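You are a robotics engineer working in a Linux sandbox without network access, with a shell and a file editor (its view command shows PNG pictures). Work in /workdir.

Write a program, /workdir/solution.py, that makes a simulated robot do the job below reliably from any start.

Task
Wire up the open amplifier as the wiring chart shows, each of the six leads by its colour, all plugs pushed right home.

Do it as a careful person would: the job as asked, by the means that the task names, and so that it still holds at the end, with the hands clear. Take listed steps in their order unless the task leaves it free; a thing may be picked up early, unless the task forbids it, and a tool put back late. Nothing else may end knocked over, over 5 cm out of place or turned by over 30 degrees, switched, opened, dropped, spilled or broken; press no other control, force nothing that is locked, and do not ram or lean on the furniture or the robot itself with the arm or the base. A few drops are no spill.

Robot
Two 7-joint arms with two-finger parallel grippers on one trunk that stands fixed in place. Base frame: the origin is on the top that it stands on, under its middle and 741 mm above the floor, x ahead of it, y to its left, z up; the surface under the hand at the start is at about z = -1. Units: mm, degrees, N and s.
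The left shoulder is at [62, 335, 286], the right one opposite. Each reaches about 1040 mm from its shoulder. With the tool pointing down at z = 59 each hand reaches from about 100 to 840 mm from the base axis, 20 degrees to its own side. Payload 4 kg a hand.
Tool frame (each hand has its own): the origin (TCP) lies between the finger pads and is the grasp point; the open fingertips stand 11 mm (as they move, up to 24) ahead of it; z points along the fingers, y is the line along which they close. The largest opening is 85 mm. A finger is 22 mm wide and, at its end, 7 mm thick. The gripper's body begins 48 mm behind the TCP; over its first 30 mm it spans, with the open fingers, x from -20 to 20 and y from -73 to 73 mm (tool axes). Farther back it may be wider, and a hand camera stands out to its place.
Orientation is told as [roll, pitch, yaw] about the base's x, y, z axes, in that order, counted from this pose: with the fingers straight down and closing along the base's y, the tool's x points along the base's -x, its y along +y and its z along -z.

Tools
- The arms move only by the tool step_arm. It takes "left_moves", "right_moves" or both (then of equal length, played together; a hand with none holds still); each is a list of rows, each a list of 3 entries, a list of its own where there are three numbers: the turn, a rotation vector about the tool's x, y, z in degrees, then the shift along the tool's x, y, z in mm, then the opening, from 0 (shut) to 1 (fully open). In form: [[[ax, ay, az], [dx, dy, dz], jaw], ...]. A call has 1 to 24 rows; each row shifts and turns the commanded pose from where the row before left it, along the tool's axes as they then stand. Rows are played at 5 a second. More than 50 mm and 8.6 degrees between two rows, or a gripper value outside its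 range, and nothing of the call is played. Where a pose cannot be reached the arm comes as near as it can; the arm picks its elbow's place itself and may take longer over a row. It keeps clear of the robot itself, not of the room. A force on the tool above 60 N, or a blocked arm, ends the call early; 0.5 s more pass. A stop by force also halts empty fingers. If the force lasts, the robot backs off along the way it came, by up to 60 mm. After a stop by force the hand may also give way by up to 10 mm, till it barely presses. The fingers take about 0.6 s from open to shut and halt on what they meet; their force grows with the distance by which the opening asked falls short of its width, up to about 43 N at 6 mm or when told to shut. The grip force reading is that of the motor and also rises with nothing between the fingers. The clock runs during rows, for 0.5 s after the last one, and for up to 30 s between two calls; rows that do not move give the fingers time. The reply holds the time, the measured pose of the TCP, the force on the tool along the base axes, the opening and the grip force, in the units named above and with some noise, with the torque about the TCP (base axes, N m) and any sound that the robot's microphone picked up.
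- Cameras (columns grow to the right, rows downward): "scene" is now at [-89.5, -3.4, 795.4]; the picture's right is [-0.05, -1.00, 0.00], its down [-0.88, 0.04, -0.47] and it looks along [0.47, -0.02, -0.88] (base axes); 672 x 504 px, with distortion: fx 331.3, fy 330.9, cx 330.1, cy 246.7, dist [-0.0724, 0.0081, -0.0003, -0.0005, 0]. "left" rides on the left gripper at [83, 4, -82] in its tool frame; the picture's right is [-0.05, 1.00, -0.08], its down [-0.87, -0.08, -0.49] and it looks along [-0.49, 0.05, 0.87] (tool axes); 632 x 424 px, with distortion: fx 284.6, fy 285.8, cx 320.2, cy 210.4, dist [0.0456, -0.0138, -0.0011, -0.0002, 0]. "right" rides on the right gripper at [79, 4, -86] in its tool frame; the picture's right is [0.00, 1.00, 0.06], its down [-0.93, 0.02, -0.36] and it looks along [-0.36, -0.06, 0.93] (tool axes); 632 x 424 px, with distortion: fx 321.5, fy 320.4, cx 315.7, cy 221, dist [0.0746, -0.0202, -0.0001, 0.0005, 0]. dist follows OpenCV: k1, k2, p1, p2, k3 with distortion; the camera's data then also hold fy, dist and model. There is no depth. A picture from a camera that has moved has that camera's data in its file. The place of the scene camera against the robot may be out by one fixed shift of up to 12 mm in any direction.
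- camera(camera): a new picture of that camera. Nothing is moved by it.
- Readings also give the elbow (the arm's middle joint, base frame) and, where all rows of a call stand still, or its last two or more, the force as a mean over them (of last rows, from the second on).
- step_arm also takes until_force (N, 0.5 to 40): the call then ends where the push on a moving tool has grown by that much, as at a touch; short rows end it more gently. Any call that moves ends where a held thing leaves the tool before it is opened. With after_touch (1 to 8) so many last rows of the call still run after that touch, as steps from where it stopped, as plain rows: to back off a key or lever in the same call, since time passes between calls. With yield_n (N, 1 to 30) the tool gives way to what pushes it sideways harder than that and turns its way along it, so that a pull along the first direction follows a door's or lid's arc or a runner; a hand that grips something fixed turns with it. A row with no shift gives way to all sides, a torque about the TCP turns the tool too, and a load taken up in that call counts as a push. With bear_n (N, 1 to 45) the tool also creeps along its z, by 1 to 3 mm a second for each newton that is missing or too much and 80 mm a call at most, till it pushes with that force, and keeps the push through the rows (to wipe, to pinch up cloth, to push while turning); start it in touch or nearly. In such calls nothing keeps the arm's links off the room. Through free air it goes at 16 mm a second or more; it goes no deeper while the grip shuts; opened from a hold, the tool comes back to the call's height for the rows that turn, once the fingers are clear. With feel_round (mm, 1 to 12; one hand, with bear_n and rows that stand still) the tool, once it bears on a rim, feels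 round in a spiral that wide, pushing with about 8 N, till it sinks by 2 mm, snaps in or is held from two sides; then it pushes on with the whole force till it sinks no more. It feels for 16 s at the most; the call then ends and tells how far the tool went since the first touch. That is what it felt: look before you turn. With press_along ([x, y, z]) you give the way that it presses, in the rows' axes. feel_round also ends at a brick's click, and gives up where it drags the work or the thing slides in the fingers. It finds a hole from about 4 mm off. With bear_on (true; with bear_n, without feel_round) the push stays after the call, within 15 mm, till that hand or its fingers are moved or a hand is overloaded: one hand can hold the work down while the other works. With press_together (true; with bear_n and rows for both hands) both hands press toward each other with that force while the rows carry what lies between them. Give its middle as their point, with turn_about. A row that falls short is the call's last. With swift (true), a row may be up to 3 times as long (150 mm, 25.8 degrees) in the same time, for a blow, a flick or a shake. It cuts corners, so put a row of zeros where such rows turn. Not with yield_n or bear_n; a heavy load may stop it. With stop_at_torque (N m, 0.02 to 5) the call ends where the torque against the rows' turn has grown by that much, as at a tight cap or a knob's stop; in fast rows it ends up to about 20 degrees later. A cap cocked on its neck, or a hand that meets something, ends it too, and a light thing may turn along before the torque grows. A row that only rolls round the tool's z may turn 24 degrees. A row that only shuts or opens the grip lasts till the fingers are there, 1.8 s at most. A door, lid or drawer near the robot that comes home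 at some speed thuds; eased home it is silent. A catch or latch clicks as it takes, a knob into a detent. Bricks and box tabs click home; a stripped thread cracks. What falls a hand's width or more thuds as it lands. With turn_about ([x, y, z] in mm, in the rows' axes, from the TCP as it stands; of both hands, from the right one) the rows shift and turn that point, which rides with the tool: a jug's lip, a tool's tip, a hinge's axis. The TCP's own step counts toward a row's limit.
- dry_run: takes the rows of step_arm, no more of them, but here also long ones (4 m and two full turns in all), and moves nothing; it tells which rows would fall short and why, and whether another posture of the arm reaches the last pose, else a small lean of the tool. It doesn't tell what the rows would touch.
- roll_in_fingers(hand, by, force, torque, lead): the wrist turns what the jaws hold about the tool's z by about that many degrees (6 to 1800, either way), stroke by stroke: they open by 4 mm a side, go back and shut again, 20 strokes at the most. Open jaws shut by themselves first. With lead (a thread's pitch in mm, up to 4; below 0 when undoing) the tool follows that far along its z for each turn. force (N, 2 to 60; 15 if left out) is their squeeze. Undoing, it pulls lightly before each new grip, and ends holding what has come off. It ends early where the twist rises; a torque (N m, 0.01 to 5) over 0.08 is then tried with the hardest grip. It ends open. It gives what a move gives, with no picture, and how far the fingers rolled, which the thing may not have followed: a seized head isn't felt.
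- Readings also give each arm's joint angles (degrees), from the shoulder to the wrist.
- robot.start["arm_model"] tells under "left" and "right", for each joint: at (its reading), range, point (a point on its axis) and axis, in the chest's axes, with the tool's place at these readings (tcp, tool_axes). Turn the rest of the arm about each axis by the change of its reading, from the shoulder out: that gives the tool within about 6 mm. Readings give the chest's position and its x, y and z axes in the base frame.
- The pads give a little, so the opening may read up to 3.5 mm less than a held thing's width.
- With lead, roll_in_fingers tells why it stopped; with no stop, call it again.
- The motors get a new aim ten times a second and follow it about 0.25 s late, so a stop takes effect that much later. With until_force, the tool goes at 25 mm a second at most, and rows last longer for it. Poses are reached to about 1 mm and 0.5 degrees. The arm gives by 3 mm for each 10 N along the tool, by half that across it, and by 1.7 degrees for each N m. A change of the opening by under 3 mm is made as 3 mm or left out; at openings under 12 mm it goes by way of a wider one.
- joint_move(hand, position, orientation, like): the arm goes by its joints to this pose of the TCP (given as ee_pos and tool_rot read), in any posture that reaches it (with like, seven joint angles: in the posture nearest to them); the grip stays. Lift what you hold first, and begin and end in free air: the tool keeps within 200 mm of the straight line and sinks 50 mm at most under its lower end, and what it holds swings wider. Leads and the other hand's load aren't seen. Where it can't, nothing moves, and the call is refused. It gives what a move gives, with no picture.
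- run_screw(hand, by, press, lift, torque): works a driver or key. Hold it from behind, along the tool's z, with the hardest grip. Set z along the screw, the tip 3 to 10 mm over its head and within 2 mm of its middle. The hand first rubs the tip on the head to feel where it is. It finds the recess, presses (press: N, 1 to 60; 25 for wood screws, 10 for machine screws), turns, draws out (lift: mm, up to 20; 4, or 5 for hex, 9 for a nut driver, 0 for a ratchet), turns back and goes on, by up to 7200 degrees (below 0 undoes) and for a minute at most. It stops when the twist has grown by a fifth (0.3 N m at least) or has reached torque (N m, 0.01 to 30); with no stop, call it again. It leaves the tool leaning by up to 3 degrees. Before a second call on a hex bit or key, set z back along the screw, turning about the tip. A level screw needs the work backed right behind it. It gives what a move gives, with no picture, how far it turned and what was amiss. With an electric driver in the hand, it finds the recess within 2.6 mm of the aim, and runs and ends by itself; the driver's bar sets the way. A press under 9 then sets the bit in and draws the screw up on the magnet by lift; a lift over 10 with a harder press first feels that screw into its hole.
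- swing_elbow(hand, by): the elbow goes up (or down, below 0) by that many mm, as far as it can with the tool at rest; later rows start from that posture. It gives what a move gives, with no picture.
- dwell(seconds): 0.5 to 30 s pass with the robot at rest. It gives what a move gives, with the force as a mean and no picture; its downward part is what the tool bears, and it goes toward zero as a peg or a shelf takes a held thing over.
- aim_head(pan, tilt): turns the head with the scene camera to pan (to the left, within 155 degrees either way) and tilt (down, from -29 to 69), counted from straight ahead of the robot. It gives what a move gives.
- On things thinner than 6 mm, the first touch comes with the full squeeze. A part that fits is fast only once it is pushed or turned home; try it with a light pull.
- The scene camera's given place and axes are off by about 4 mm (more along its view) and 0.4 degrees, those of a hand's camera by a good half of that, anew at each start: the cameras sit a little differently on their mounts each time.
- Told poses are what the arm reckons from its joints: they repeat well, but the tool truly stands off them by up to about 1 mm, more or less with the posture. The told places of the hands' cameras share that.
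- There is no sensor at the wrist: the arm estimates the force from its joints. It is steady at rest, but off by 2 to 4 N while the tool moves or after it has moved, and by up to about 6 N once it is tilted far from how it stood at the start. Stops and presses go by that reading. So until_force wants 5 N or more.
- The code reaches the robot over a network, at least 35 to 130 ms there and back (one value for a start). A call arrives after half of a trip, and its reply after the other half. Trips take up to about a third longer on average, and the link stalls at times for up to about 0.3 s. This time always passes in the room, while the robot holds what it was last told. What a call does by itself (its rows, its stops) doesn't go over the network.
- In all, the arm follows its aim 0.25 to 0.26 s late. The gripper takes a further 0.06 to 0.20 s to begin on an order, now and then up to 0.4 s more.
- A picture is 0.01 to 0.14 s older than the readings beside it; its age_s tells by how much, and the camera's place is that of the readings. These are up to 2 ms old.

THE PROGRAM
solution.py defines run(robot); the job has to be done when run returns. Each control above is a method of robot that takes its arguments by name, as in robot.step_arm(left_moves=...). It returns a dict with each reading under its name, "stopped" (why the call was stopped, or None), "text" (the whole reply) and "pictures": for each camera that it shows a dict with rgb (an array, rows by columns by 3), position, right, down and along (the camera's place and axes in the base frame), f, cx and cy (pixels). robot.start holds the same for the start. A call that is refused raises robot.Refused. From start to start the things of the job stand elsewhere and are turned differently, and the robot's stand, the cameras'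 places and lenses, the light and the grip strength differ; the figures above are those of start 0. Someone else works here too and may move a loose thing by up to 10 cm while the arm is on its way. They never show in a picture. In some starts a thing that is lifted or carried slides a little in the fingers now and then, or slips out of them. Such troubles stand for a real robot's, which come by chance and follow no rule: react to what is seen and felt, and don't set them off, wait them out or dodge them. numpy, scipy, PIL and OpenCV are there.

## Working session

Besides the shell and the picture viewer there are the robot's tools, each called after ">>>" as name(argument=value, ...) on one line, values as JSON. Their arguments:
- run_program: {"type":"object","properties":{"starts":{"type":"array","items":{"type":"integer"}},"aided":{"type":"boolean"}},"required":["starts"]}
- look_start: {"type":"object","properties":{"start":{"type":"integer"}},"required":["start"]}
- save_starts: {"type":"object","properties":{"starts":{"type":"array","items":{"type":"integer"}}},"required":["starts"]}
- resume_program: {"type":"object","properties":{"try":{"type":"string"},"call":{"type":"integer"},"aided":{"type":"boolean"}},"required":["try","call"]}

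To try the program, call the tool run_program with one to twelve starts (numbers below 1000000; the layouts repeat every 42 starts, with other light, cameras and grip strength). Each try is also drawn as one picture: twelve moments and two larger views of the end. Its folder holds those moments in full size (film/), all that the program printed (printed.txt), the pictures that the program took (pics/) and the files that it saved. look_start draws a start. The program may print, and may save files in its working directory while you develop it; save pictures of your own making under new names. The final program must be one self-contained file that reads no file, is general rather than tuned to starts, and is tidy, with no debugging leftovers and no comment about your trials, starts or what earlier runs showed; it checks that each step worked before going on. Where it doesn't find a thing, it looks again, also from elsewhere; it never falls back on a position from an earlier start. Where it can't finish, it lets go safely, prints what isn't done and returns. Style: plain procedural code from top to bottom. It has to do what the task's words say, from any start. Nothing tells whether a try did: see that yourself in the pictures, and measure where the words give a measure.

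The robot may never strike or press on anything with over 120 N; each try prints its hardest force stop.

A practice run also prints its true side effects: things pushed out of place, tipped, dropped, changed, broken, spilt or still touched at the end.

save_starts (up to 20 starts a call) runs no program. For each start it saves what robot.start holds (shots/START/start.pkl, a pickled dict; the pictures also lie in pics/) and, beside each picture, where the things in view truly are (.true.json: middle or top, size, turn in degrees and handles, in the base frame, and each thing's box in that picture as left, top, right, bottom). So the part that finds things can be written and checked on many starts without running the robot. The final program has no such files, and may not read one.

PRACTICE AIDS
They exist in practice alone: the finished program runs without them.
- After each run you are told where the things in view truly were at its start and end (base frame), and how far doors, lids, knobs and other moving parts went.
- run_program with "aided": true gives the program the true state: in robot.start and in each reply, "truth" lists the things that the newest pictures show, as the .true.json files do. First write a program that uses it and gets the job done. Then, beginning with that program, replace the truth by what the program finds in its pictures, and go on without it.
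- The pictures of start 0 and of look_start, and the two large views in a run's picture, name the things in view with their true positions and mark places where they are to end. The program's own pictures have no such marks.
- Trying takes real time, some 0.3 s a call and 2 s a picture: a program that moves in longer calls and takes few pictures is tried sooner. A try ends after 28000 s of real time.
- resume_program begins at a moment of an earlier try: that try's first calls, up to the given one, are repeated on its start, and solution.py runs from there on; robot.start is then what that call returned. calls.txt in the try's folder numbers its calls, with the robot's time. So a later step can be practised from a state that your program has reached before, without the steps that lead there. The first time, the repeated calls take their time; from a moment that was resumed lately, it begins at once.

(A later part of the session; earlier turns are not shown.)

View /workdir/dev/m.png

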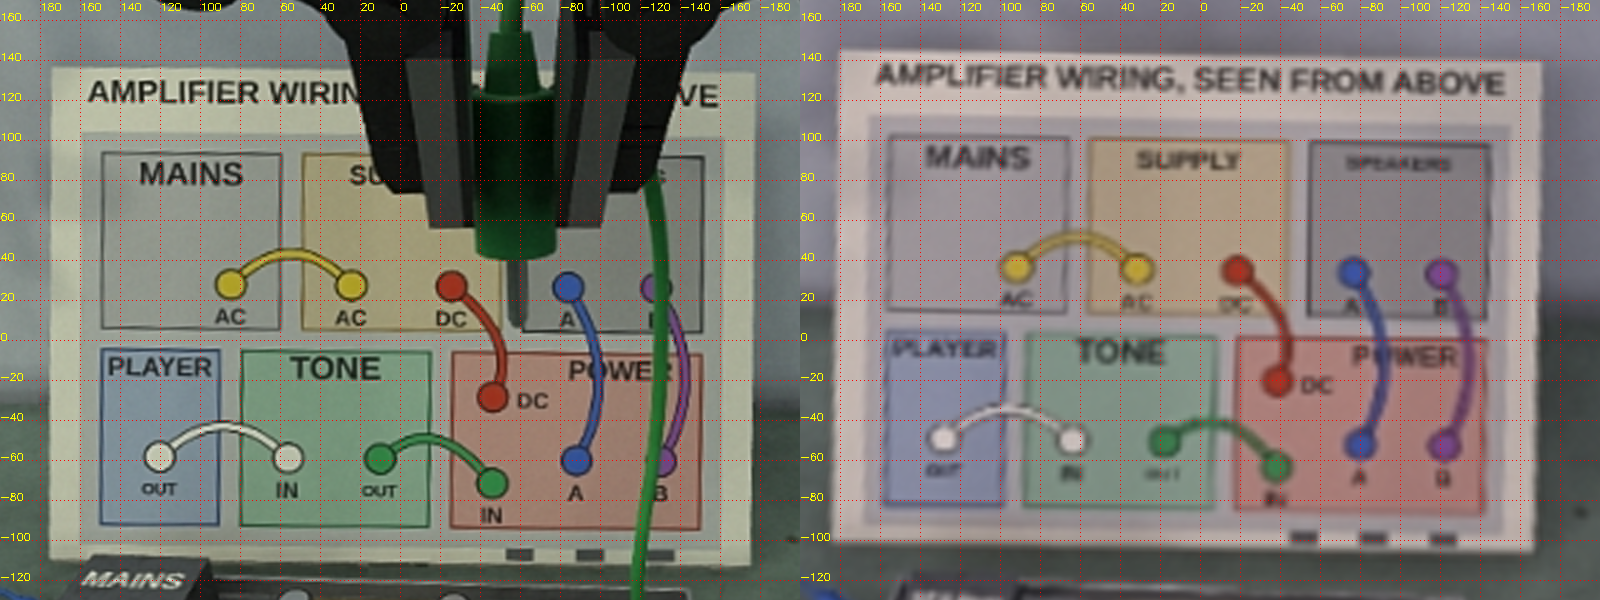

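```bash
cd /workdir && ls -la . src dev && cat src/00_head.py
```

```text
.:
total 40
drwxr-xr-x  8 agent agent 4096 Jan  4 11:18 .
drwxr-xr-x 22 root  root  4096 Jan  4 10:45 ..
drwxr-xr-x  2 agent agent 4096 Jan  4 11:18 dev
drwxr-xr-x  2 agent agent 4096 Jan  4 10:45 pics
drwxr-xr-x 10 agent agent 4096 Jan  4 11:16 runs
drwxr-xr-x 22 agent agent 4096 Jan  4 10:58 shots
-rw-r--r--  1 agent agent 5867 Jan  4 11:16 solution.py
drwxr-xr-x  2 agent agent 4096 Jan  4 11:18 src
drwxr-xr-x  3 agent agent 4096 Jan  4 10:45 start0

dev:
total 7044
drwxr-xr-x 2 agent agent    4096 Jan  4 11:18 .
drwxr-xr-x 8 agent agent    4096 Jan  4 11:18 ..
-rw-r--r-- 1 agent agent    2698 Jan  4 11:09 base.py
-rw-r--r-- 1 agent agent    1263 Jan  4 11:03 cam.py
-rw-r--r-- 1 agent agent     777 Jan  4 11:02 e1.py
-rw-r--r-- 1 agent agent    1691 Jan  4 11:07 e2.py
-rw-r--r-- 1 agent agent     948 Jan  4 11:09 e3.py
-rw-r--r-- 1 agent agent    1458 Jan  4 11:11 e4.py
-rw-r--r-- 1 agent agent     844 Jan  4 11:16 e5.py
-rw-r--r-- 1 agent agent    2290 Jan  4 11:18 feas.py
-rw-r--r-- 1 agent agent    2325 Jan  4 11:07 kin.py
-rw-r--r-- 1 agent agent    5023 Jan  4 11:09 lib.py
-rw-r--r-- 1 agent agent 1142327 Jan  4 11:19 m.png
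-rw-r--r-- 1 agent agent 2977066 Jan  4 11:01 m0.png
-rw-r--r-- 1 agent agent 3025884 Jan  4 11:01 m1.png
-rw-r--r-- 1 agent agent     659 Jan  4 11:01 mont.py
-rw-r--r-- 1 agent agent    1130 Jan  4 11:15 t1.py
-rw-r--r-- 1 agent agent    2024 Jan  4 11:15 t2.py

src:
total 28
drwxr-xr-x 2 agent agent  4096 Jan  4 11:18 .
drwxr-xr-x 8 agent agent  4096 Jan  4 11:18 ..
-rw-r--r-- 1 agent agent  4112 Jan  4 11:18 00_head.py
-rw-r--r-- 1 agent agent 10369 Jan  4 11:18 10_arm.py
"""Wire up the open amplifier as its wiring chart shows.

The hand cameras survey the amplifier, read the chart and find the leads.  A plug that lies on the bench is taken with
the hand leaning toward its cord, so that a quarter turn stands it upright over its socket; where that grip is out of
reach, the plug is first laid down in a better place.  A plug counts as home once its snap is heard and it bears firmly.
Lengths are in mm, joint angles and leans in degrees, other angles in radians.
"""
from types import SimpleNamespace

import cv2
import numpy as np
from scipy import ndimage
from scipy.optimize import least_squares, linear_sum_assignment
from scipy.spatial.transform import Rotation

HANDS = ("right", "left")
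UP = np.array([0.0, 0.0, 1.0])
TOOL_DOWN = np.diag([-1.0, 1.0, -1.0])
FULL_GAP = 85.0
FINGERTIP = 23.5
PAD_HALF_WIDTH = 11.0

# The amplifier at its nominal size, from its middle: (toward its back, toward its left); heights are above the bench.
SOCKET_NAMES = ("PLAYER OUT", "TONE IN", "TONE OUT", "POWER IN", "POWER DC", "POWER A", "POWER B",
                "MAINS AC", "SUPPLY AC", "SUPPLY DC", "SPEAKERS A", "SPEAKERS B")
SOCKETS = np.array([(-60, 120), (-60, 56), (-60, 10), (-72, -46), (-28, -46), (-60, -88), (-60, -130),
                    (28, 85), (28, 25), (28, -25), (28, -83), (28, -127)], float)
JACK_SOCKETS = (0, 1, 2, 3)
SOCKET_HEIGHT = 44.0
CASE_HALF = np.array([105.0, 160.0])
BOARDS = (((-95, -5, 90, 150), (50, 70, 135)), ((-95, -5, -15, 80), (35, 110, 60)),
          ((-95, -5, -150, -25), (140, 35, 35)), ((5, 95, 60, 150), (80, 80, 85)),
          ((5, 95, -50, 50), (130, 95, 35)), ((5, 95, -150, -60), (40, 42, 50)))
CASE_PARTS = (((-105, 105, -160, 160), 36), ((-117, -105, -140, -50), 27), ((37, 93, 84, 142), 65),
              ((63, 79, 31, 47), 51), ((63, 79, -47, -31), 51))

# A plug at its nominal size.  Its place is the middle of the face that the pin stands on, its axis points along the pin.
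PLUG_RADIUS = 6.4
PLUG_BODY = 25.0
PLUG_SLEEVE = 7.5
CORD_LENGTH = 212.0

# All that the program knows of the robot and the bench.
W = SimpleNamespace()


# ---------------------------------------------------------------- geometry

def unit(v):
    v = np.asarray(v, float)
    return v / np.maximum(np.linalg.norm(v, axis=-1, keepdims=True), 1e-9)


def norm(v):
    return np.linalg.norm(v, axis=-1)


def turn(axis, angle):
    """Rotation matrices about one axis by an array of angles."""
    k = np.cross(np.eye(3), axis)
    angle = np.asarray(angle, float)[..., None, None]
    return np.eye(3) + np.sin(angle) * k + (1 - np.cos(angle)) * (k @ k)


def rotvec(R):
    return Rotation.from_matrix(R).as_rotvec()


def heading(angle):
    return np.stack([np.cos(angle), np.sin(angle), np.zeros(np.shape(angle))], -1)


def at_height(xy, z):
    xy = np.asarray(xy, float)[..., :2]
    return np.concatenate([xy, np.broadcast_to(z, xy.shape[:-1])[..., None]], -1)


def grid(*axes):
    return np.stack(np.meshgrid(*axes, indexing="ij"), -1).astype(float)


def in_box(xy, box, margin=0.0):
    return ((xy[..., 0] > box[0] - margin) & (xy[..., 0] < box[1] + margin)
            & (xy[..., 1] > box[2] - margin) & (xy[..., 1] < box[3] + margin))


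def segment_distance(points, a, b):
    a, b = np.asarray(a, float), np.asarray(b, float)
    t = np.clip((points - a) @ (b - a) / max((b - a) @ (b - a), 1e-9), 0, 1)
    return norm(points - a - t[..., None] * (b - a))


def disc(radius):
    size = 2 * int(round(radius)) + 1
    return cv2.getStructuringElement(cv2.MORPH_ELLIPSE, (size, size))


def from_amp(xy, height):
    """Base-frame points of nominal places on the amplifier."""
    return W.scale * at_height(xy, height) @ turn(UP, W.amp_yaw).T + at_height(W.amp_middle, W.bench)


def to_amp(points):
    return (np.asarray(points)[..., :2] - W.amp_middle) @ turn(UP, W.amp_yaw)[:2, :2] / W.scale


def socket_top(socket):
    return from_amp(SOCKETS[socket], SOCKET_HEIGHT)


def off_case(points):
    """How far points lie outside the amplifier's outline."""
    return W.scale * norm(np.maximum(np.abs(to_amp(points)) - CASE_HALF, 0))
```

```bash
cd /workdir && cat src/10_arm.py
```

```text
# ---------------------------------------------------------------- the arms' kinematics

def arm_model(start, hand):
    told = start["arm_model"][hand]
    arm = SimpleNamespace(at=np.array(told["at"]), axes=unit(told["axis"]), tool=np.array(told["tool_axes"]).T,
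                          points=np.vstack([told["point"], told["tcp"]]) + start["chest position"])
    arm.low, arm.high = np.array(told["range"]).T + [[7, 7, 7, 16, 7, 6, 7], [-7, -7, -7, -4, -7, -6, -7]]
    arm.signs = np.array([np.sign(arm.axes[i] @ (arm.points[i + 1] - arm.points[i])) for i in (0, 2, 4, 6)])
    upright, _, arm.upright_tool = forward(arm, np.zeros(7))
    arm.shoulder = np.array([upright[0, 0], upright[0, 1], upright[1, 2]])
    arm.lengths = np.diff(upright[1::2, 2])
    return arm


def forward(arm, q):
    """Points on the seven joints and the TCP, the joints' axes and the tool's axes, for an array of postures."""
    q = np.asarray(q, float)
    R = np.broadcast_to(np.eye(3), q.shape[:-1] + (3, 3))
    points, axes = [np.broadcast_to(arm.points[0], q.shape[:-1] + (3,))], []
    for i in range(7):
        axes.append(R @ arm.axes[i])
        R = R @ turn(arm.axes[i], np.radians(q[..., i] - arm.at[i]))
        points.append(points[-1] + R @ (arm.points[i + 1] - arm.points[i]))
    return np.stack(points, -2), np.stack(axes, -2), R @ arm.tool


def inverse(arm, p, R, swing):
    """Postures for an array of poses, with the elbow swung by that angle from its highest place."""
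    upper, fore, hand = arm.lengths
    wrist = p - hand * R[..., 2] - arm.shoulder
    reach = np.clip(norm(wrist), 120, upper + fore - 0.1)[..., None]
    out = unit(wrist)
    high = unit(UP - out * out[..., 2:])
    side = high * np.cos(swing) + np.cross(out, high) * np.sin(swing)
    along = (upper ** 2 + reach ** 2 - fore ** 2) / (2 * reach)
    elbow = along * out + np.sqrt(upper ** 2 - along ** 2) * side
    frame, q = np.eye(3), []
    for link in (elbow / upper, (reach * out - elbow) / fore, R[..., 2]):
        local = np.einsum("...ji,...j->...i", frame, link)
        q += [np.arctan2(local[..., 1], local[..., 0]), np.arccos(np.clip(local[..., 2], -1, 1))]
        frame = frame @ turn(UP, q[-2]) @ turn([0.0, 1.0, 0.0], q[-1])
    rest = np.swapaxes(frame, -1, -2) @ R @ arm.upright_tool.T
    q = np.degrees(np.stack(q + [np.arctan2(rest[..., 1, 0], rest[..., 0, 0])], -1))
    q[..., ::2] *= arm.signs
    return q


def other(hand):
    return HANDS[1 - HANDS.index(hand)]


def joints(hand):
    return np.array(W.reading[hand + "_joint angles"])


def measured_pose(hand):
    R = Rotation.from_euler("xyz", W.reading[hand + "_tool_rot"], degrees=True).as_matrix() @ TOOL_DOWN
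    return np.array(W.reading[hand + "_ee_pos"]), R


def rest_posture(hand):
    """Folded up beside the work."""
    return np.array([-12, -8, 0, 76, 0, 106, 120] if hand == "right" else [-35, -8, 0, 76, 0, 106, -120], float)


# ---------------------------------------------------------------- clearances

CELL = 2.0
MAP_CORNER = np.array([-300.0, -800.0])
MAP_XY = grid(np.arange(560), np.arange(950)) * CELL + MAP_CORNER
MAST = (((0, 0, 0), (0, 0, 50), 50), ((-80, 0, 100), (45, 0, 100), 36), ((0, 0, 100), (-140, 0, 800), 30),
        ((-130, 0, 800), (-110, 0, 820), 80))


def cells(points):
    index = np.rint((np.asarray(points)[..., :2] - MAP_CORNER) / CELL).astype(int)
    return np.clip(index[..., 0], 0, MAP_XY.shape[0] - 1), np.clip(index[..., 1], 0, MAP_XY.shape[1] - 1)


def update_heights():
    """Maps of how high things stand above the bench, widened for the fingers, for the hand and for the arm."""
    local = to_amp(MAP_XY)
    height = np.where(W.clutter, 40, 0).astype(np.float32)
    for box, top in CASE_PARTS:
        height[in_box(local, box)] = top * W.scale
    near = in_box(local, CASE_PARTS[0][0])
    tops = height[near]
    for socket, place in enumerate(SOCKETS):
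        tops[np.abs(local[near] - place).max(-1) < 9.5] = SOCKET_HEIGHT * W.scale
        if socket in W.seated:
            tops[norm(local[near] - place) < 7] = (SOCKET_HEIGHT + PLUG_BODY) * W.scale
            tops[norm(local[near] - place) < 4] = (SOCKET_HEIGHT + PLUG_BODY + PLUG_SLEEVE + 2) * W.scale
    behind, beside = np.moveaxis((MAP_XY - W.chart.foot) @ turn(UP, W.chart.yaw)[:2, :2], -1, 0)
    stands = (behind > -4) & ((np.abs(beside) < W.chart.half_width) | (beside < -W.chart.half_width - 200))
    height[stands] = np.minimum(15 + W.chart.slope * (behind[stands] + 4), 265)
    height[behind > 190] = 2000
    W.heights = [cv2.dilate(height, disc(reach / CELL)) for reach in (2, 8, 46)]


def box_points(x, y, z, spacing):
    """Points on the faces of a box that is given by its three ranges."""
    axes = [np.linspace(a, b, max(2, int(np.ceil(abs(b - a) / spacing)) + 1)) for a, b in (x, y, z)]
    inner = np.zeros([len(a) for a in axes], bool)
    inner[1:-1, 1:-1, 1:-1] = True
    return grid(*axes)[~inner]


def hand_points(hand, gap):
    """Points on the two fingertips and on the rest of the hand, in the tool's frame."""
    half = gap / 2
    tip = np.vstack([box_points((-11, 11), (half, half + 7), (18, FINGERTIP), 6),
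                     box_points((-11, 11), (half, half + 12), (-11, 14), 8)])
    links = np.vstack([box_points((-16, 16), (half + 3, half + 24), (-34, -16), 16),
                       box_points((-19, 19), (7, 54 + half / 2), (-78, -50), 16)])
    x, y, z = W.camera_mount[hand][0]
    ring = grid(np.radians(np.arange(0, 360, 24)), (-98, -116, -134, -152, -175, -200)).reshape(-1, 2)
    body = [links, links * [1, -1, 1], 39 * heading(ring[:, 0]) + ring[:, 1:] * UP,
            box_points((-56, -40), (-16, 16), (-120, -77), 16), box_points((56, 72), (-46, 46), (-165, -128), 16),
            box_points((x - 10, x + 14), (y - 20, y + 20), (z - 22, z + 5), 14)]
    return np.vstack([tip, tip * [1, -1, 1]]), np.vstack(body)


def hand_clearance(hand, p, R, gap):
    """Free height under the fingertips (the bare bench aside) and under the rest of the hand, for an array of poses."""
    free = []
    for points, heights, bare in zip(hand_points(hand, gap), W.heights, (-100, 0)):
        world = p[:, None] + points @ np.swapaxes(R, 1, 2)
        under = heights[cells(world)]
        free.append((world[..., 2] - W.bench - np.where(under > 0, under, bare)).min(1))
    return free


def arm_balls(points):
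    """Middles and radii of balls along the arm, from the upper arm to the fingers."""
    links = ((1, 3, 0.5, 50), (1, 3, 0.75, 50), (1, 3, 1.0, 55), (3, 5, 0.25, 48), (3, 5, 0.5, 45), (3, 5, 0.75, 45),
             (5, 7, 0.0, 52), (5, 7, 0.2, 44), (5, 7, 0.38, 42), (5, 7, 0.55, 58), (5, 7, 0.78, 56), (5, 7, 1.0, 24))
    balls = np.stack([points[..., a, :] * (1 - t) + points[..., b, :] * t for a, b, t, _ in links], -2)
    return balls, np.array([link[3] for link in links])


def robot_gaps(hand, points, other_posture):
    """How far each ball of the arm is from the mast, from the other arm and from the arm's own base."""
    balls, radii = arm_balls(points)
    far = forward(W.arm[other(hand)], other_posture)[0]
    rods = MAST + ((far[0] * [1, 1, 0], far[1], 55), (far[1], far[3], 55), (far[3], far[5], 50), (far[5], far[7], 75))
    gaps = np.min([segment_distance(balls, a, b) - radius for a, b, radius in rods], 0)
    shoulder = W.arm[hand].shoulder
    gaps[..., 5:] = np.minimum(gaps[..., 5:], segment_distance(balls[..., 5:, :], shoulder * [1, 1, 0], shoulder) - 55)
    return gaps - radii


def arm_clearance(hand, q, other_posture):
    """The least distance of the arm from the robot and from the room, for an array of postures."""
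    points = forward(W.arm[hand], q)[0]
    balls, radii = arm_balls(points)
    above = (balls[..., 2] - W.bench - W.heights[2][cells(balls)] - 0.6 * radii)[..., :9]
    beside = balls[..., 1] - min(W.arm["right"].shoulder[1] - 110, W.amp_middle[1] - 650)
    return np.min([gaps.min(-1) for gaps in (robot_gaps(hand, points, other_posture), above, beside)], 0)


def postures(hand, p, R):
    """The best posture for each pose and its cost, which is infinite where there is no clear one."""
    arm = W.arm[hand]
    best, least = np.zeros((len(p), 7)), np.full(len(p), np.inf)
    for swing in (0.0, 0.35, -0.35, 0.7, -0.7):
        todo = np.flatnonzero(least > 2 * abs(swing) + 0.3)
        q = inverse(arm, p[todo], R[todo], swing)
        room = np.minimum(q - arm.low, arm.high - q).min(-1)
        todo, q, room = todo[room > 0], q[room > 0], room[room > 0]
        clear = arm_clearance(hand, q, rest_posture(other(hand)))
        cost = (2 * abs(swing) + 2 * np.maximum(1 - room / 12, 0) + 2 * np.maximum(1 - clear / 40, 0)
                + 2 * np.maximum(1 - q[:, 5] / 20, 0) + np.where(clear > 8, 0, np.inf))
        better = cost < least[todo]
        best[todo[better]], least[todo[better]] = q[better], cost[better]
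    return best, least


def rate_poses(hand, p, R, gap):
    """Postures and costs of poses near the work: the arm reaches them, also from above, and the hand is clear."""
    q, cost = postures(hand, p, R)
    ok = np.flatnonzero(np.isfinite(cost))
    tips, body = hand_clearance(hand, p[ok], R[ok], gap)
    cost[ok] += np.where((tips > 0) & (body > 3), 2 * np.maximum(1 - body / 18, 0), np.inf)
    ok = np.flatnonzero(np.isfinite(cost))
    above, above_cost = postures(hand, p[ok] + 50 * UP, R[ok])
    cost[ok] += np.where(np.abs(above - q[ok]).max(-1) < 100, 0.3 * above_cost, np.inf)
    return q, cost


def grip_pose(point, axis, side, lean, flip=1.0, depth=5.6):
    """Tool poses that pinch a rod at a point with the corners of the pads.

    The hand stands on the given side of the rod and leans back from square by the given angle, away from where the
    axis points.  With flip = 1 its camera is on the side that the axis points to.
    """
    lean = np.radians(np.asarray(lean, float))[..., None]
    z = np.sin(lean) * axis - np.cos(lean) * side
    across = np.cos(lean) * axis + np.sin(lean) * side
    x = np.asarray(flip)[..., None] * across
    slant = np.maximum(np.abs(lean), 1e-3)
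    chord_middle = (np.minimum(depth / np.tan(slant), 2 * PAD_HALF_WIDTH) - depth * np.tan(slant)) / 2
    way = np.where(lean < 0, -1, 1)
    corner = point - way * chord_middle * axis - depth * side
    return corner + way * PAD_HALF_WIDTH * across - FINGERTIP * z, np.stack([x, np.cross(z, x), z], -1)
```

```bash
cd /workdir && cat dev/base.py dev/cam.py dev/t2.py dev/mont.py; cat dev/feas.py; cat dev/e5.py
```

```text
import time, pickle
import numpy as np, cv2
from scipy.spatial.transform import Rotation as Rot
R0=np.diag([-1.,1.,-1.])
UP=np.array([0,0,1.])
class S: pass
def pose(r,h):
    return np.array(r[h+'_ee_pos'],float), Rot.from_euler('xyz',r[h+'_tool_rot'],degrees=True).as_matrix()@R0
def rpy(R): return Rot.from_matrix(R@R0).as_euler('xyz',degrees=True)
def Rof(r,p,y): return Rot.from_euler('xyz',[r,p,y],degrees=True).as_matrix()@R0
def rows_to(p,R,p1,R1,jaw,step=45,turn=8):
    rv=Rot.from_matrix(R.T@R1).as_rotvec()
    n=max(1,int(np.ceil(max(np.linalg.norm(p1-p)/step,np.degrees(np.linalg.norm(rv))/turn))))
    rows=[]
    for i in range(n):
        Ri=R@Rot.from_rotvec(rv*i/n).as_matrix()
        rows.append([np.degrees(rv/n).tolist(),(Ri.T@(p1-p)/n).tolist(),float(jaw)])
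    return rows
def step(robot,h,rows,**k):
    S.r=robot.step_arm(**{h+'_moves':rows},**k); return S.r
def go(robot,h,p1,R1,jaw,step_=45,turn=8,**k):
    p,R=pose(S.r,h)
    rows=rows_to(p,R,np.array(p1,float),R1,jaw,step_,turn)
    for i in range(0,len(rows),24):
        r=step(robot,h,rows[i:i+24],**k)
        if r['stopped']: print('STOP',r['stopped']); break
    p,R=pose(S.r,h)
    if getattr(S,'v',0): print('go',h,np.round(p1,1),'err',np.round(p-p1,1),np.round(np.degrees(Rot.from_matrix(R@R1.T).as_rotvec()),2),'t',r['time'],'gap',r[h+'_finger_gap'],'F',r[h+'_contact_force'],'q',r[h+'_joint angles'])
    return r
def keep(name,obj): pickle.dump(obj,open(name+'.pkl','wb'))
def unit(v): v=np.array(v,float); return v/np.linalg.norm(v)
def frame(x,z): return np.array([x,np.cross(z,x),z]).T
def hold_pose(face,p,n,a,back=18.5,depth=5.5):
    a=np.radians(a); p=unit(p); n=unit(n)
    z=np.sin(a)*p-np.cos(a)*n; x=np.cos(a)*p+np.sin(a)*n
    corner=np.array(face,float)-back*p-depth*n
    return corner+11*x-24*z, frame(x,z)
def cam_pose(robot,h,eye,target,up=(0,0,1.)):
    c=robot.start['pictures'][h]; p,R=pose(robot.start,h)
    Cl=R.T@np.array([c['right'],c['down'],c['along']]).T; ol=R.T@(c['position']-p)
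    al=unit(np.array(target,float)-eye); dn=-np.array(up,float); dn=unit(dn-al*(dn@al))
    Rw=Rot.from_matrix(np.array([np.cross(dn,al),dn,al]).T@Cl.T).as_matrix()
    return np.array(eye,float)-Rw@ol,Rw
def extra(r):
    return [l for l in r['text'].split('\n') if not l.startswith(('left_','right_','chest','head','time','left joints','right joints'))]
def show(h,tag=''):
    r=S.r; print(tag,'t',r['time'],r[h+'_ee_pos'],r[h+'_tool_rot'],'F',r[h+'_contact_force'],'gap',r[h+'_finger_gap'],r[h+'_grasp_force'],extra(r))
def tr(c,name):
    for t in c.get('truth',[]):
        if name in t['name']: print('   ',t['name'],t['centre'],t.get('yaw'),t.get('tilt'),t.get('corners',''))
Z=[0,0,0]
import numpy as np, cv2, json, pickle
def K(c): return np.array([[c['f'],0,c['cx']],[0,c.get('fy',c['f']),c['cy']],[0,0,1.]])
def Rc(c): return np.array([c['right'],c['down'],c['along']],float)
def rays(c,uv):
    uv=np.asarray(uv,float).reshape(-1,1,2)
    n=cv2.undistortPointsIter(uv,K(c),np.array(c.get('dist',[0]*5),float),None,None,(3,30,1e-9)).reshape(-1,2)
    d=np.c_[n,np.ones(len(n))]@Rc(c); return d/np.linalg.norm(d,axis=1)[:,None]
def proj(c,P):
    P=np.asarray(P,float); q=(P-np.array(c['position']))@Rc(c).T
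    x=q[...,0]/q[...,2];y=q[...,1]/q[...,2];k1,k2,p1,p2,k3=c.get('dist',[0]*5)
    r2=x*x+y*y;g=1+k1*r2+k2*r2**2+k3*r2**3
    return np.stack([c['cx']+c['f']*(x*g+2*p1*x*y+p2*(r2+2*x*x)),c['cy']+c.get('fy',c['f'])*(y*g+p1*(r2+2*y*y)+2*p2*x*y)],-1)
def onz(c,uv,z):
    d=rays(c,uv);o=np.array(c['position']);return o+d*((z-o[2])/d[:,2:3])
def tri(os,ds):
    A=sum(np.eye(3)-np.outer(d,d) for d in ds);b=sum((np.eye(3)-np.outer(d,d))@o for o,d in zip(os,ds))
    p=np.linalg.solve(A,b);return p,[np.linalg.norm(np.cross(p-o,d)) for o,d in zip(os,ds)]
def load(f):
    c=json.load(open(f.replace('.png','.json')));c={k:(np.array(v,float) if isinstance(v,list) else v) for k,v in c.items()};c['rgb']=cv2.imread(f)[:,:,::-1].copy();return c
import sys,time;sys.path.insert(0,'dev')
from cam import *
from mont import mont
np.set_printoptions(precision=1,suppress=True)
SOCK=np.array([(-60,120),(-60,56),(-60,10),(-72,-46),(-28,-46),(-60,-88),(-60,-130),(28,85),(28,25),(28,-25),(28,-83),(28,-127)],float)
BOARDS=[(-95,-5,90,150,(50,70,135)),(-95,-5,-15,80,(35,110,60)),(-95,-5,-150,-25,(140,35,35)),(5,95,60,150,(80,80,85)),(5,95,-50,50,(130,95,35)),(5,95,-150,-60,(40,42,50))]
def rot2(a): return np.array([[np.cos(a),-np.sin(a)],[np.sin(a),np.cos(a)]])
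def feat(im):
    L=np.log(im.astype(np.float32)+12);return np.dstack([L[...,0]-L[...,1],L[...,2]-L[...,1],.6*L.mean(2)])
def ortho(c,x0,x1,y0,y1,z,res):
    x,y=np.meshgrid(np.arange(x0,x1,res),np.arange(y0,y1,res),indexing='ij')
    uv=proj(c,np.dstack([x,y,x*0+z])).astype(np.float32);return cv2.remap(c['rgb'],uv[...,0],uv[...,1],cv2.INTER_LINEAR)
def find(c):
    F=feat(ortho(c,0,700,-500,800,32,3));F[...,2]-=cv2.blur(F[...,2],(15,15));best=(0,)
    g=np.dstack(np.meshgrid(np.arange(-180,181,3.),np.arange(-180,181,3.),indexing='ij'))
    for a in np.radians(np.arange(-40,41,3)):
        q=g@rot2(a);T=np.full(g.shape[:2]+(3,),120,np.uint8)
        for v0,v1,u0,u1,col in BOARDS: T[(q[...,0]>v0)&(q[...,0]<v1)&(q[...,1]>u0)&(q[...,1]<u1)]=col
        for s in SOCK: T[np.abs(q-s).max(2)<9]=(190,190,175)
        T=feat(cv2.GaussianBlur(T,(0,0),1.5));T[...,2]-=cv2.blur(T[...,2],(15,15));m=((np.abs(q)<(98,153)).all(2)).astype(np.float32)
        r=cv2.matchTemplate(F,T,cv2.TM_CCOEFF_NORMED,mask=m);r[~np.isfinite(r)]=0
        k=np.unravel_index(r.argmax(),r.shape)
        if r[k]>best[0]: best=(r[k],k[0]*3+180,k[1]*3-500+180,np.degrees(a))
    return best
ims=[]
for s in range(20):
    c=pickle.load(open(f'shots/{s}/start.pkl','rb'))['pictures']['scene'];t=time.time();b=find(c);print(s,np.round(b[0],2),np.array(b[1:]),round(time.time()-t,1))
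    im=ortho(c,-150,750,-650,900,0,3.2)[::-1,::-1,::-1].copy();cv2.putText(im,str(s),(2,20),0,.7,(0,255,255),2);ims.append(im)
mont(ims,4,'dev/m.png')
import sys,cv2,numpy as np
def mont(ims,cols,out):
    h=max(i.shape[0] for i in ims);w=max(i.shape[1] for i in ims)
    rows=(len(ims)+cols-1)//cols
    M=np.zeros((rows*h,cols*w,3),np.uint8)
    for k,i in enumerate(ims):
        M[k//cols*h:k//cols*h+i.shape[0],k%cols*w:k%cols*w+i.shape[1]]=i
    cv2.imwrite(out,M)
if __name__=='__main__':
    out=sys.argv[1];cols=int(sys.argv[2]);sc=float(sys.argv[3])
    ims=[]
    for f in sys.argv[4:]:
        i=cv2.imread(f); i=cv2.resize(i,None,fx=sc,fy=sc,interpolation=cv2.INTER_CUBIC if sc>1 else cv2.INTER_AREA)
        cv2.putText(i,f[-28:],(2,12),0,0.4,(0,255,255),1); ims.append(i)
    mont(ims,cols,out)
import pickle,time,sys
exec(open('src/00_head.py').read()+open('src/10_arm.py').read())
np.set_printoptions(precision=1,suppress=True,linewidth=200)
A=[(356,39,-4),(375,-17,2),(321,-23,2),(309,19,-7),(342,13,-1),(378,25,-4),(330,40,8),(246,22,5),(312,442,2),(318,28,11),(336,244,2),(366,76,-7),(333,253,8),(333,-32,-1),(330,-26,-1),(258,28,5),(345,-2,2),(339,-56,-4),(357,43,-16),(330,46,5)]
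wir=dict(green=(2,3),red=(4,9),blue=(5,10),yellow=(7,8),white=(0,1),purple=(6,11))
LEANS=np.array([35,40,45,50,55,60.])
for s in map(int,sys.argv[1:]):
    st=pickle.load(open(f'shots/{s}/start.pkl','rb'))
    W.reading=st;W.arm={h:arm_model(st,h) for h in HANDS};W.scale=1.02;W.bench=0;W.amp_middle=np.array(A[s][:2],float);W.amp_yaw=np.radians(A[s][2])
    W.camera_mount={h:((st['pictures'][h]['position']-measured_pose(h)[0])@measured_pose(h)[1],) for h in HANDS}
    W.clutter=np.zeros(MAP_XY.shape[:2],bool);W.seated={};W.chart=SimpleNamespace(foot=W.amp_middle+[135,0],yaw=0,half_width=200,slope=2.5)
    print('start',s,A[s]);t=time.time()
    def ins(sock):
        g=grid(LEANS,np.radians(np.arange(0,360,10))).reshape(-1,2)
        p,R=grip_pose(socket_top(sock)+19.5*UP,-UP,heading(g[:,1]),g[:,0])
        return {h:rate_poses(h,p,R,22)[1].reshape(6,-1).min(1) for h in HANDS}
    for col,pair in wir.items():
        out=''
        for a,b in (pair,pair[::-1]):
            update_heights();i1=ins(a);W.seated[a]=col;update_heights();i2=ins(b)
            g=grid(np.arange(-200,201,20),np.arange(-200,201,20),np.radians(np.arange(0,360,20)),range(6)).reshape(-1,4)
            pt=at_height(g[:,:2]+socket_top(a)[:2],6.5);ax=heading(g[:,2]);d=(pt-14*ax-socket_top(a))*[1,1,0]
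            ok=(10+np.hypot(norm(d),80)+25*(1-(unit(d)*ax).sum(1))<195)&(off_case(pt)>25)&(off_case(pt+35*ax)>10)
            g,pt,ax=g[ok],pt[ok],ax[ok];k=g[:,3].astype(int)
            p,R=grip_pose(pt,ax,UP,LEANS[k])
            out+=f' | {a}: ins1 {i1["right"].min():.1f} {i1["left"].min():.1f} 2nd'
            for h in HANDS:
                c=rate_poses(h,p,R,24)[1]+i2[h][k] if len(p) else np.array([np.inf]);out+=f' {h[0]} {c.min():.1f} n={np.isfinite(c).sum()}/{(c<4).sum()}'
            del W.seated[a]
        print(f'  {col:7}',out)
        for a in pair: W.seated[a]=col
    print(time.time()-t)
def run(robot):
    S.start=S.r=robot.start;S.v=1
    Ra=frame(np.array([-1.,0,0]),unit([0,1,-.5]));Rb=frame(unit([0,.5,1]),unit([0,1,-.5]))
    P=np.array([400,170,240.])
    go(robot,'left',[400,400,480],Rof(0,0,0),1)
    go(robot,'right',P,Ra,0.16); keep('r0',S.r)
    c=P-90*Ra[:,2]
    go(robot,'left',*cam_pose(robot,'left',c+330*Rb[:,0],c,up=(-1,0,0)),1)
    robot.camera(camera='left')
    go(robot,'right',P,Rb,0.16); keep('r1',S.r)
    robot.camera(camera='left')
    step(robot,'right',[[Z,Z,0.33]]);robot.camera(camera='left')
    go(robot,'right',[400,-250,350],Rof(0,0,0),1)
    go(robot,'left',*cam_pose(robot,'left',[170,130,330],[20,0,60],up=(-1,0,0)),1);robot.camera(camera='left')
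    go(robot,'left',*cam_pose(robot,'left',[200,-20,330],[20,0,60],up=(-1,0,0)),1);robot.camera(camera='left')
    robot.camera(camera='scene')
```

View /workdir/start0/pics/000_scene.png

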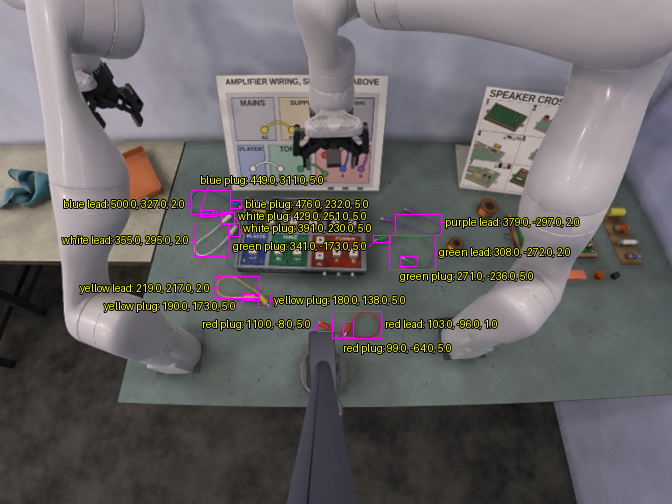

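```bash
cd /workdir && ls runs runs/*; ls runs/*/*/pics 2>/dev/null | head -80; ls runs/*/pics | head -100; cat dev/e3.py dev/e4.py dev/kin.py
```

```text
runs:
002_start1
003_start0
004_start0
005_start0
006_start0
007_start0
008_start8
009_start7

runs/002_start1:
pics

runs/003_start0:
a0.pkl
b0.pkl
b1.pkl
b2.pkl
b3.pkl
b4.pkl
b5.pkl
b6.pkl
b7.pkl
calls.txt
film
film.png
pics
printed.txt
solution.py

runs/004_start0:
calls.txt
film
film.png
pics
printed.txt
solution.py

runs/005_start0:
calls.txt
film
film.png
pics
printed.txt
solution.py

runs/006_start0:
calls.txt
film
film.png
pics
printed.txt
solution.py

runs/007_start0:
calls.txt
film
film.png
pics
printed.txt
solution.py

runs/008_start8:
calls.txt
film
film.png
pics
printed.txt
r0.pkl
r1.pkl
solution.py

runs/009_start7:
calls.txt
film
film.png
pics
printed.txt
r0.pkl
r1.pkl
solution.py
runs/002_start1/pics:
000_left.json
000_left.png
000_right.json
000_right.png
000_scene.json
000_scene.png

runs/003_start0/pics:
000_left.json
000_left.png
000_right.json
000_right.png
000_scene.json
000_scene.png
002_right.json
002_right.png
004_right.json
004_right.png
007_right.json
007_right.png
009_right.json
009_right.png
011_right.json
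011_right.png
014_right.json
014_right.png
016_right.json
016_right.png
018_right.json
018_right.png
021_right.json
021_right.png

runs/004_start0/pics:
000_left.json
000_left.png
000_right.json
000_right.png
000_scene.json
000_scene.png
006_right.json
006_right.png
007_scene.json
007_scene.png
017_right.json
017_right.png
019_right.json
019_right.png
022_left.json
022_left.png
024_left.json
024_left.png
026_left.json
026_left.png
029_scene.json
029_scene.png
030_right.json
030_right.png
032_left.json
032_left.png
034_left.json
034_left.png
039_left.json
039_left.png
040_right.json
040_right.png
052_left.json
052_left.png
053_right.json
053_right.png
056_left.json
056_left.png
057_right.json
057_right.png

runs/005_start0/pics:
000_left.json
000_left.png
000_right.json
000_right.png
000_scene.json
000_scene.png
005_right.json
005_right.png
006_scene.json
006_scene.png
010_right.json
010_right.png
013_right.json
013_right.png
016_left.json
016_left.png
018_left.json
018_left.png
020_left.json
020_left.png
023_scene.json
023_scene.png
024_right.json
def run(robot):
    S.start=S.r=robot.start; t0=time.time(); h='right'
    print(list(robot.start.keys()))
    S.r=robot.dwell(seconds=0.5); show(h)
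    P,R=pose(S.r,h)
    for i in range(10):
        step(robot,h,[[Z,(R.T@-UP*1.5).tolist(),0]]); show(h,'push')
        if 'snap' in S.r['text']: break
    tr(robot.camera(camera=h),'green p')
    step(robot,h,[[Z,(R.T@-UP*1.5).tolist(),0]]); show(h,'push')
    step(robot,h,[[Z,(R.T@-UP*1.5).tolist(),0]]); show(h,'push')
    tr(robot.camera(camera=h),'green p')
    step(robot,h,[[Z,(R.T@UP*3).tolist(),0]]); show(h,'ease')
    step(robot,h,[[Z,Z,0.28]]); show(h,'open')
    P,R=pose(S.r,h)
    go(robot,h,P-30*R[:,2],R,0.28,step_=10); show(h)
    go(robot,h,P-30*R[:,2]+[0,0,100],R,0.28,step_=20); show(h)
    tr(robot.camera(camera=h),'green')
    go(robot,h,[330,-20,170],Rof(0,0,0),1); show(h)
    tr(robot.camera(camera=h),'green')
    robot.camera(camera='scene')
    print(time.time()-t0)
def run(robot):
    S.start=S.r=robot.start; t0=time.time(); h='right'
    S.r=robot.dwell(seconds=0.5)
    P,R=pose(S.r,h)
    def mv(d,n=1,**k): step(robot,h,[[Z,(R.T@np.array(d,float)/n).tolist(),0]]*n,**k)
    def sh(t):
        r=S.r;print(t,r['time'],r[h+'_ee_pos'],r[h+'_tool_rot'],r[h+'_contact_force'],r[h+'_finger_gap'],[e[:50] for e in extra(r)])
    mv([0,0,-16],4,until_force=22); sh('push')
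    print({k:v for k,v in S.r.items() if not k.startswith(('left','right','chest','truth','text'))})
    tr(robot.camera(camera=h),'green p')
    for i in range(7):
        mv([0,0,4]); sh('pull')
    tr(robot.camera(camera=h),'green p')
    d=robot.dry_run(right_moves=[[Z,(R.T@[0,0,100]).tolist(),0],[[0,0,200],Z,0],[Z,(R.T@[-200,0,0]).tolist(),0]]); print({k:v for k,v in d.items() if k!='truth'})
    t=time.time();d=robot.dry_run(right_moves=[[Z,(R.T@[0,0,100]).tolist(),0],[Z,(R.T@[-200,0,0]).tolist(),0]]); print(time.time()-t,{k:v for k,v in d.items() if k!='truth'})
    t=time.time();d=robot.dry_run(right_moves=[[Z,(R.T@[0,0,100]).tolist(),0],[[0,40,0],[0,100,0],0]]); print(time.time()-t,{k:v for k,v in d.items() if k!='truth'})
    for off in [(1.5,0),(2.5,0),(3.5,0),(-2.5,0),(-4,0),(0,2),(0,3)]:
        q,_=pose(S.r,h)
        mv(np.array([259.3+off[0],-2.2+off[1],91])-q); sh(f'above {off}')
        mv([0,0,-13],4,until_force=8); sh('   down')
        mv([0,0,14]); 
    tr(robot.camera(camera=h),'green p')
    print(time.time()-t0)
def axrot(a,t):
    Kx=np.array([[0,-a[2],a[1]],[a[2],0,-a[0]],[-a[1],a[0],0]]);t=np.asarray(t)[...,None,None]
    return np.eye(3)+np.sin(t)*Kx+(1-np.cos(t))*(Kx@Kx)
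def arm_of(start,h):
    m=start['arm_model'][h]; c=np.array(start['chest position'])
    A=dict(at=np.array(m['at']),pt=np.vstack([m['point'],m['tcp']])+c,ax=np.array([unit(a) for a in m['axis']]),R=np.array(m['tool_axes']).T,rng=np.array(m['range']))
    A['s']=np.sign([A['ax'][i]@(A['pt'][i+1]-A['pt'][i]) for i in (0,2,4,6)])
    P,R=fk(A,np.zeros(7));A['P0']=P;A['R0']=R
    return A
def fk(A,q):
    q=np.asarray(q,float);R=np.broadcast_to(np.eye(3),q.shape[:-1]+(3,3));P=[np.broadcast_to(A['pt'][0],q.shape[:-1]+(3,))]
    for i in range(7):
        R=R@axrot(A['ax'][i],np.radians(q[...,i]-A['at'][i]));P.append(P[-1]+R@(A['pt'][i+1]-A['pt'][i]))
    return np.stack(P,-2),R@A['R']
def ik(A,p,R,psi=0.):
    P=A['P0'];sh=np.array([P[0,0],P[0,1],P[1,2]]);l1=P[3,2]-P[1,2];l2=P[5,2]-P[3,2];l3=P[7,2]-P[5,2]
    t=np.array(p,float)
    for it in range(4):
        w=t-l3*R[:,2]-sh;d=np.linalg.norm(w);u=w/d;d=np.clip(d,120,l1+l2-.1)
        al=(l1*l1+d*d-l2*l2)/(2*d);v=unit(UP-u*u[2]);v=v*np.cos(psi)+np.cross(u,v)*np.sin(psi)
        e=al*u+np.sqrt(l1*l1-al*al)*v;z1=e/l1;z2=(d*u-e)/l2
        q1=np.arctan2(z1[1],z1[0]);q2=np.arccos(z1[2])
        M=axrot(UP,q1)@axrot([0,1,0],q2);f=M.T@z2;q3=np.arctan2(f[1],f[0]);q4=np.arccos(f[2])
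        M=M@axrot(UP,q3)@axrot([0,1,0],q4);W=M.T@R@A['R0'].T
        q=np.degrees([q1,q2,q3,q4,np.arctan2(W[1,2],W[0,2]),np.arccos(W[2,2]),np.arctan2(W[2,1],-W[2,0])]);q[::2]*=A['s']
        err=p-fk(A,q)[0][-1];t=t+err
    return q,np.linalg.norm(err)
def jm(robot,h,P,R):
    A=arm_of(S.start,h);best=None
    for psi in np.radians([0,10,-10,20,-20,30,-30]):
        q,e=ik(A,np.array(P,float),R,psi);m=min((q-A['rng'][:,0]).min(),(A['rng'][:,1]-q).min())
        c=min(m,20)-abs(psi)*10
        if best is None or c>best[0]: best=c,q
    t=time.time()
    try: S.r=robot.joint_move(hand=h,position=list(map(float,P)),orientation=rpy(R).tolist(),like=best[1].tolist())
    except robot.Refused as e: print('REFUSED',e,best[1].round());return
    p,Rm=pose(S.r,h)
    print('jm',h,np.round(P,1),'err',np.round(p-P,1),'t',S.r['time'],'real',round(time.time()-t,1),best[1].round(),S.r[h+'_joint angles'],extra(S.r))
```

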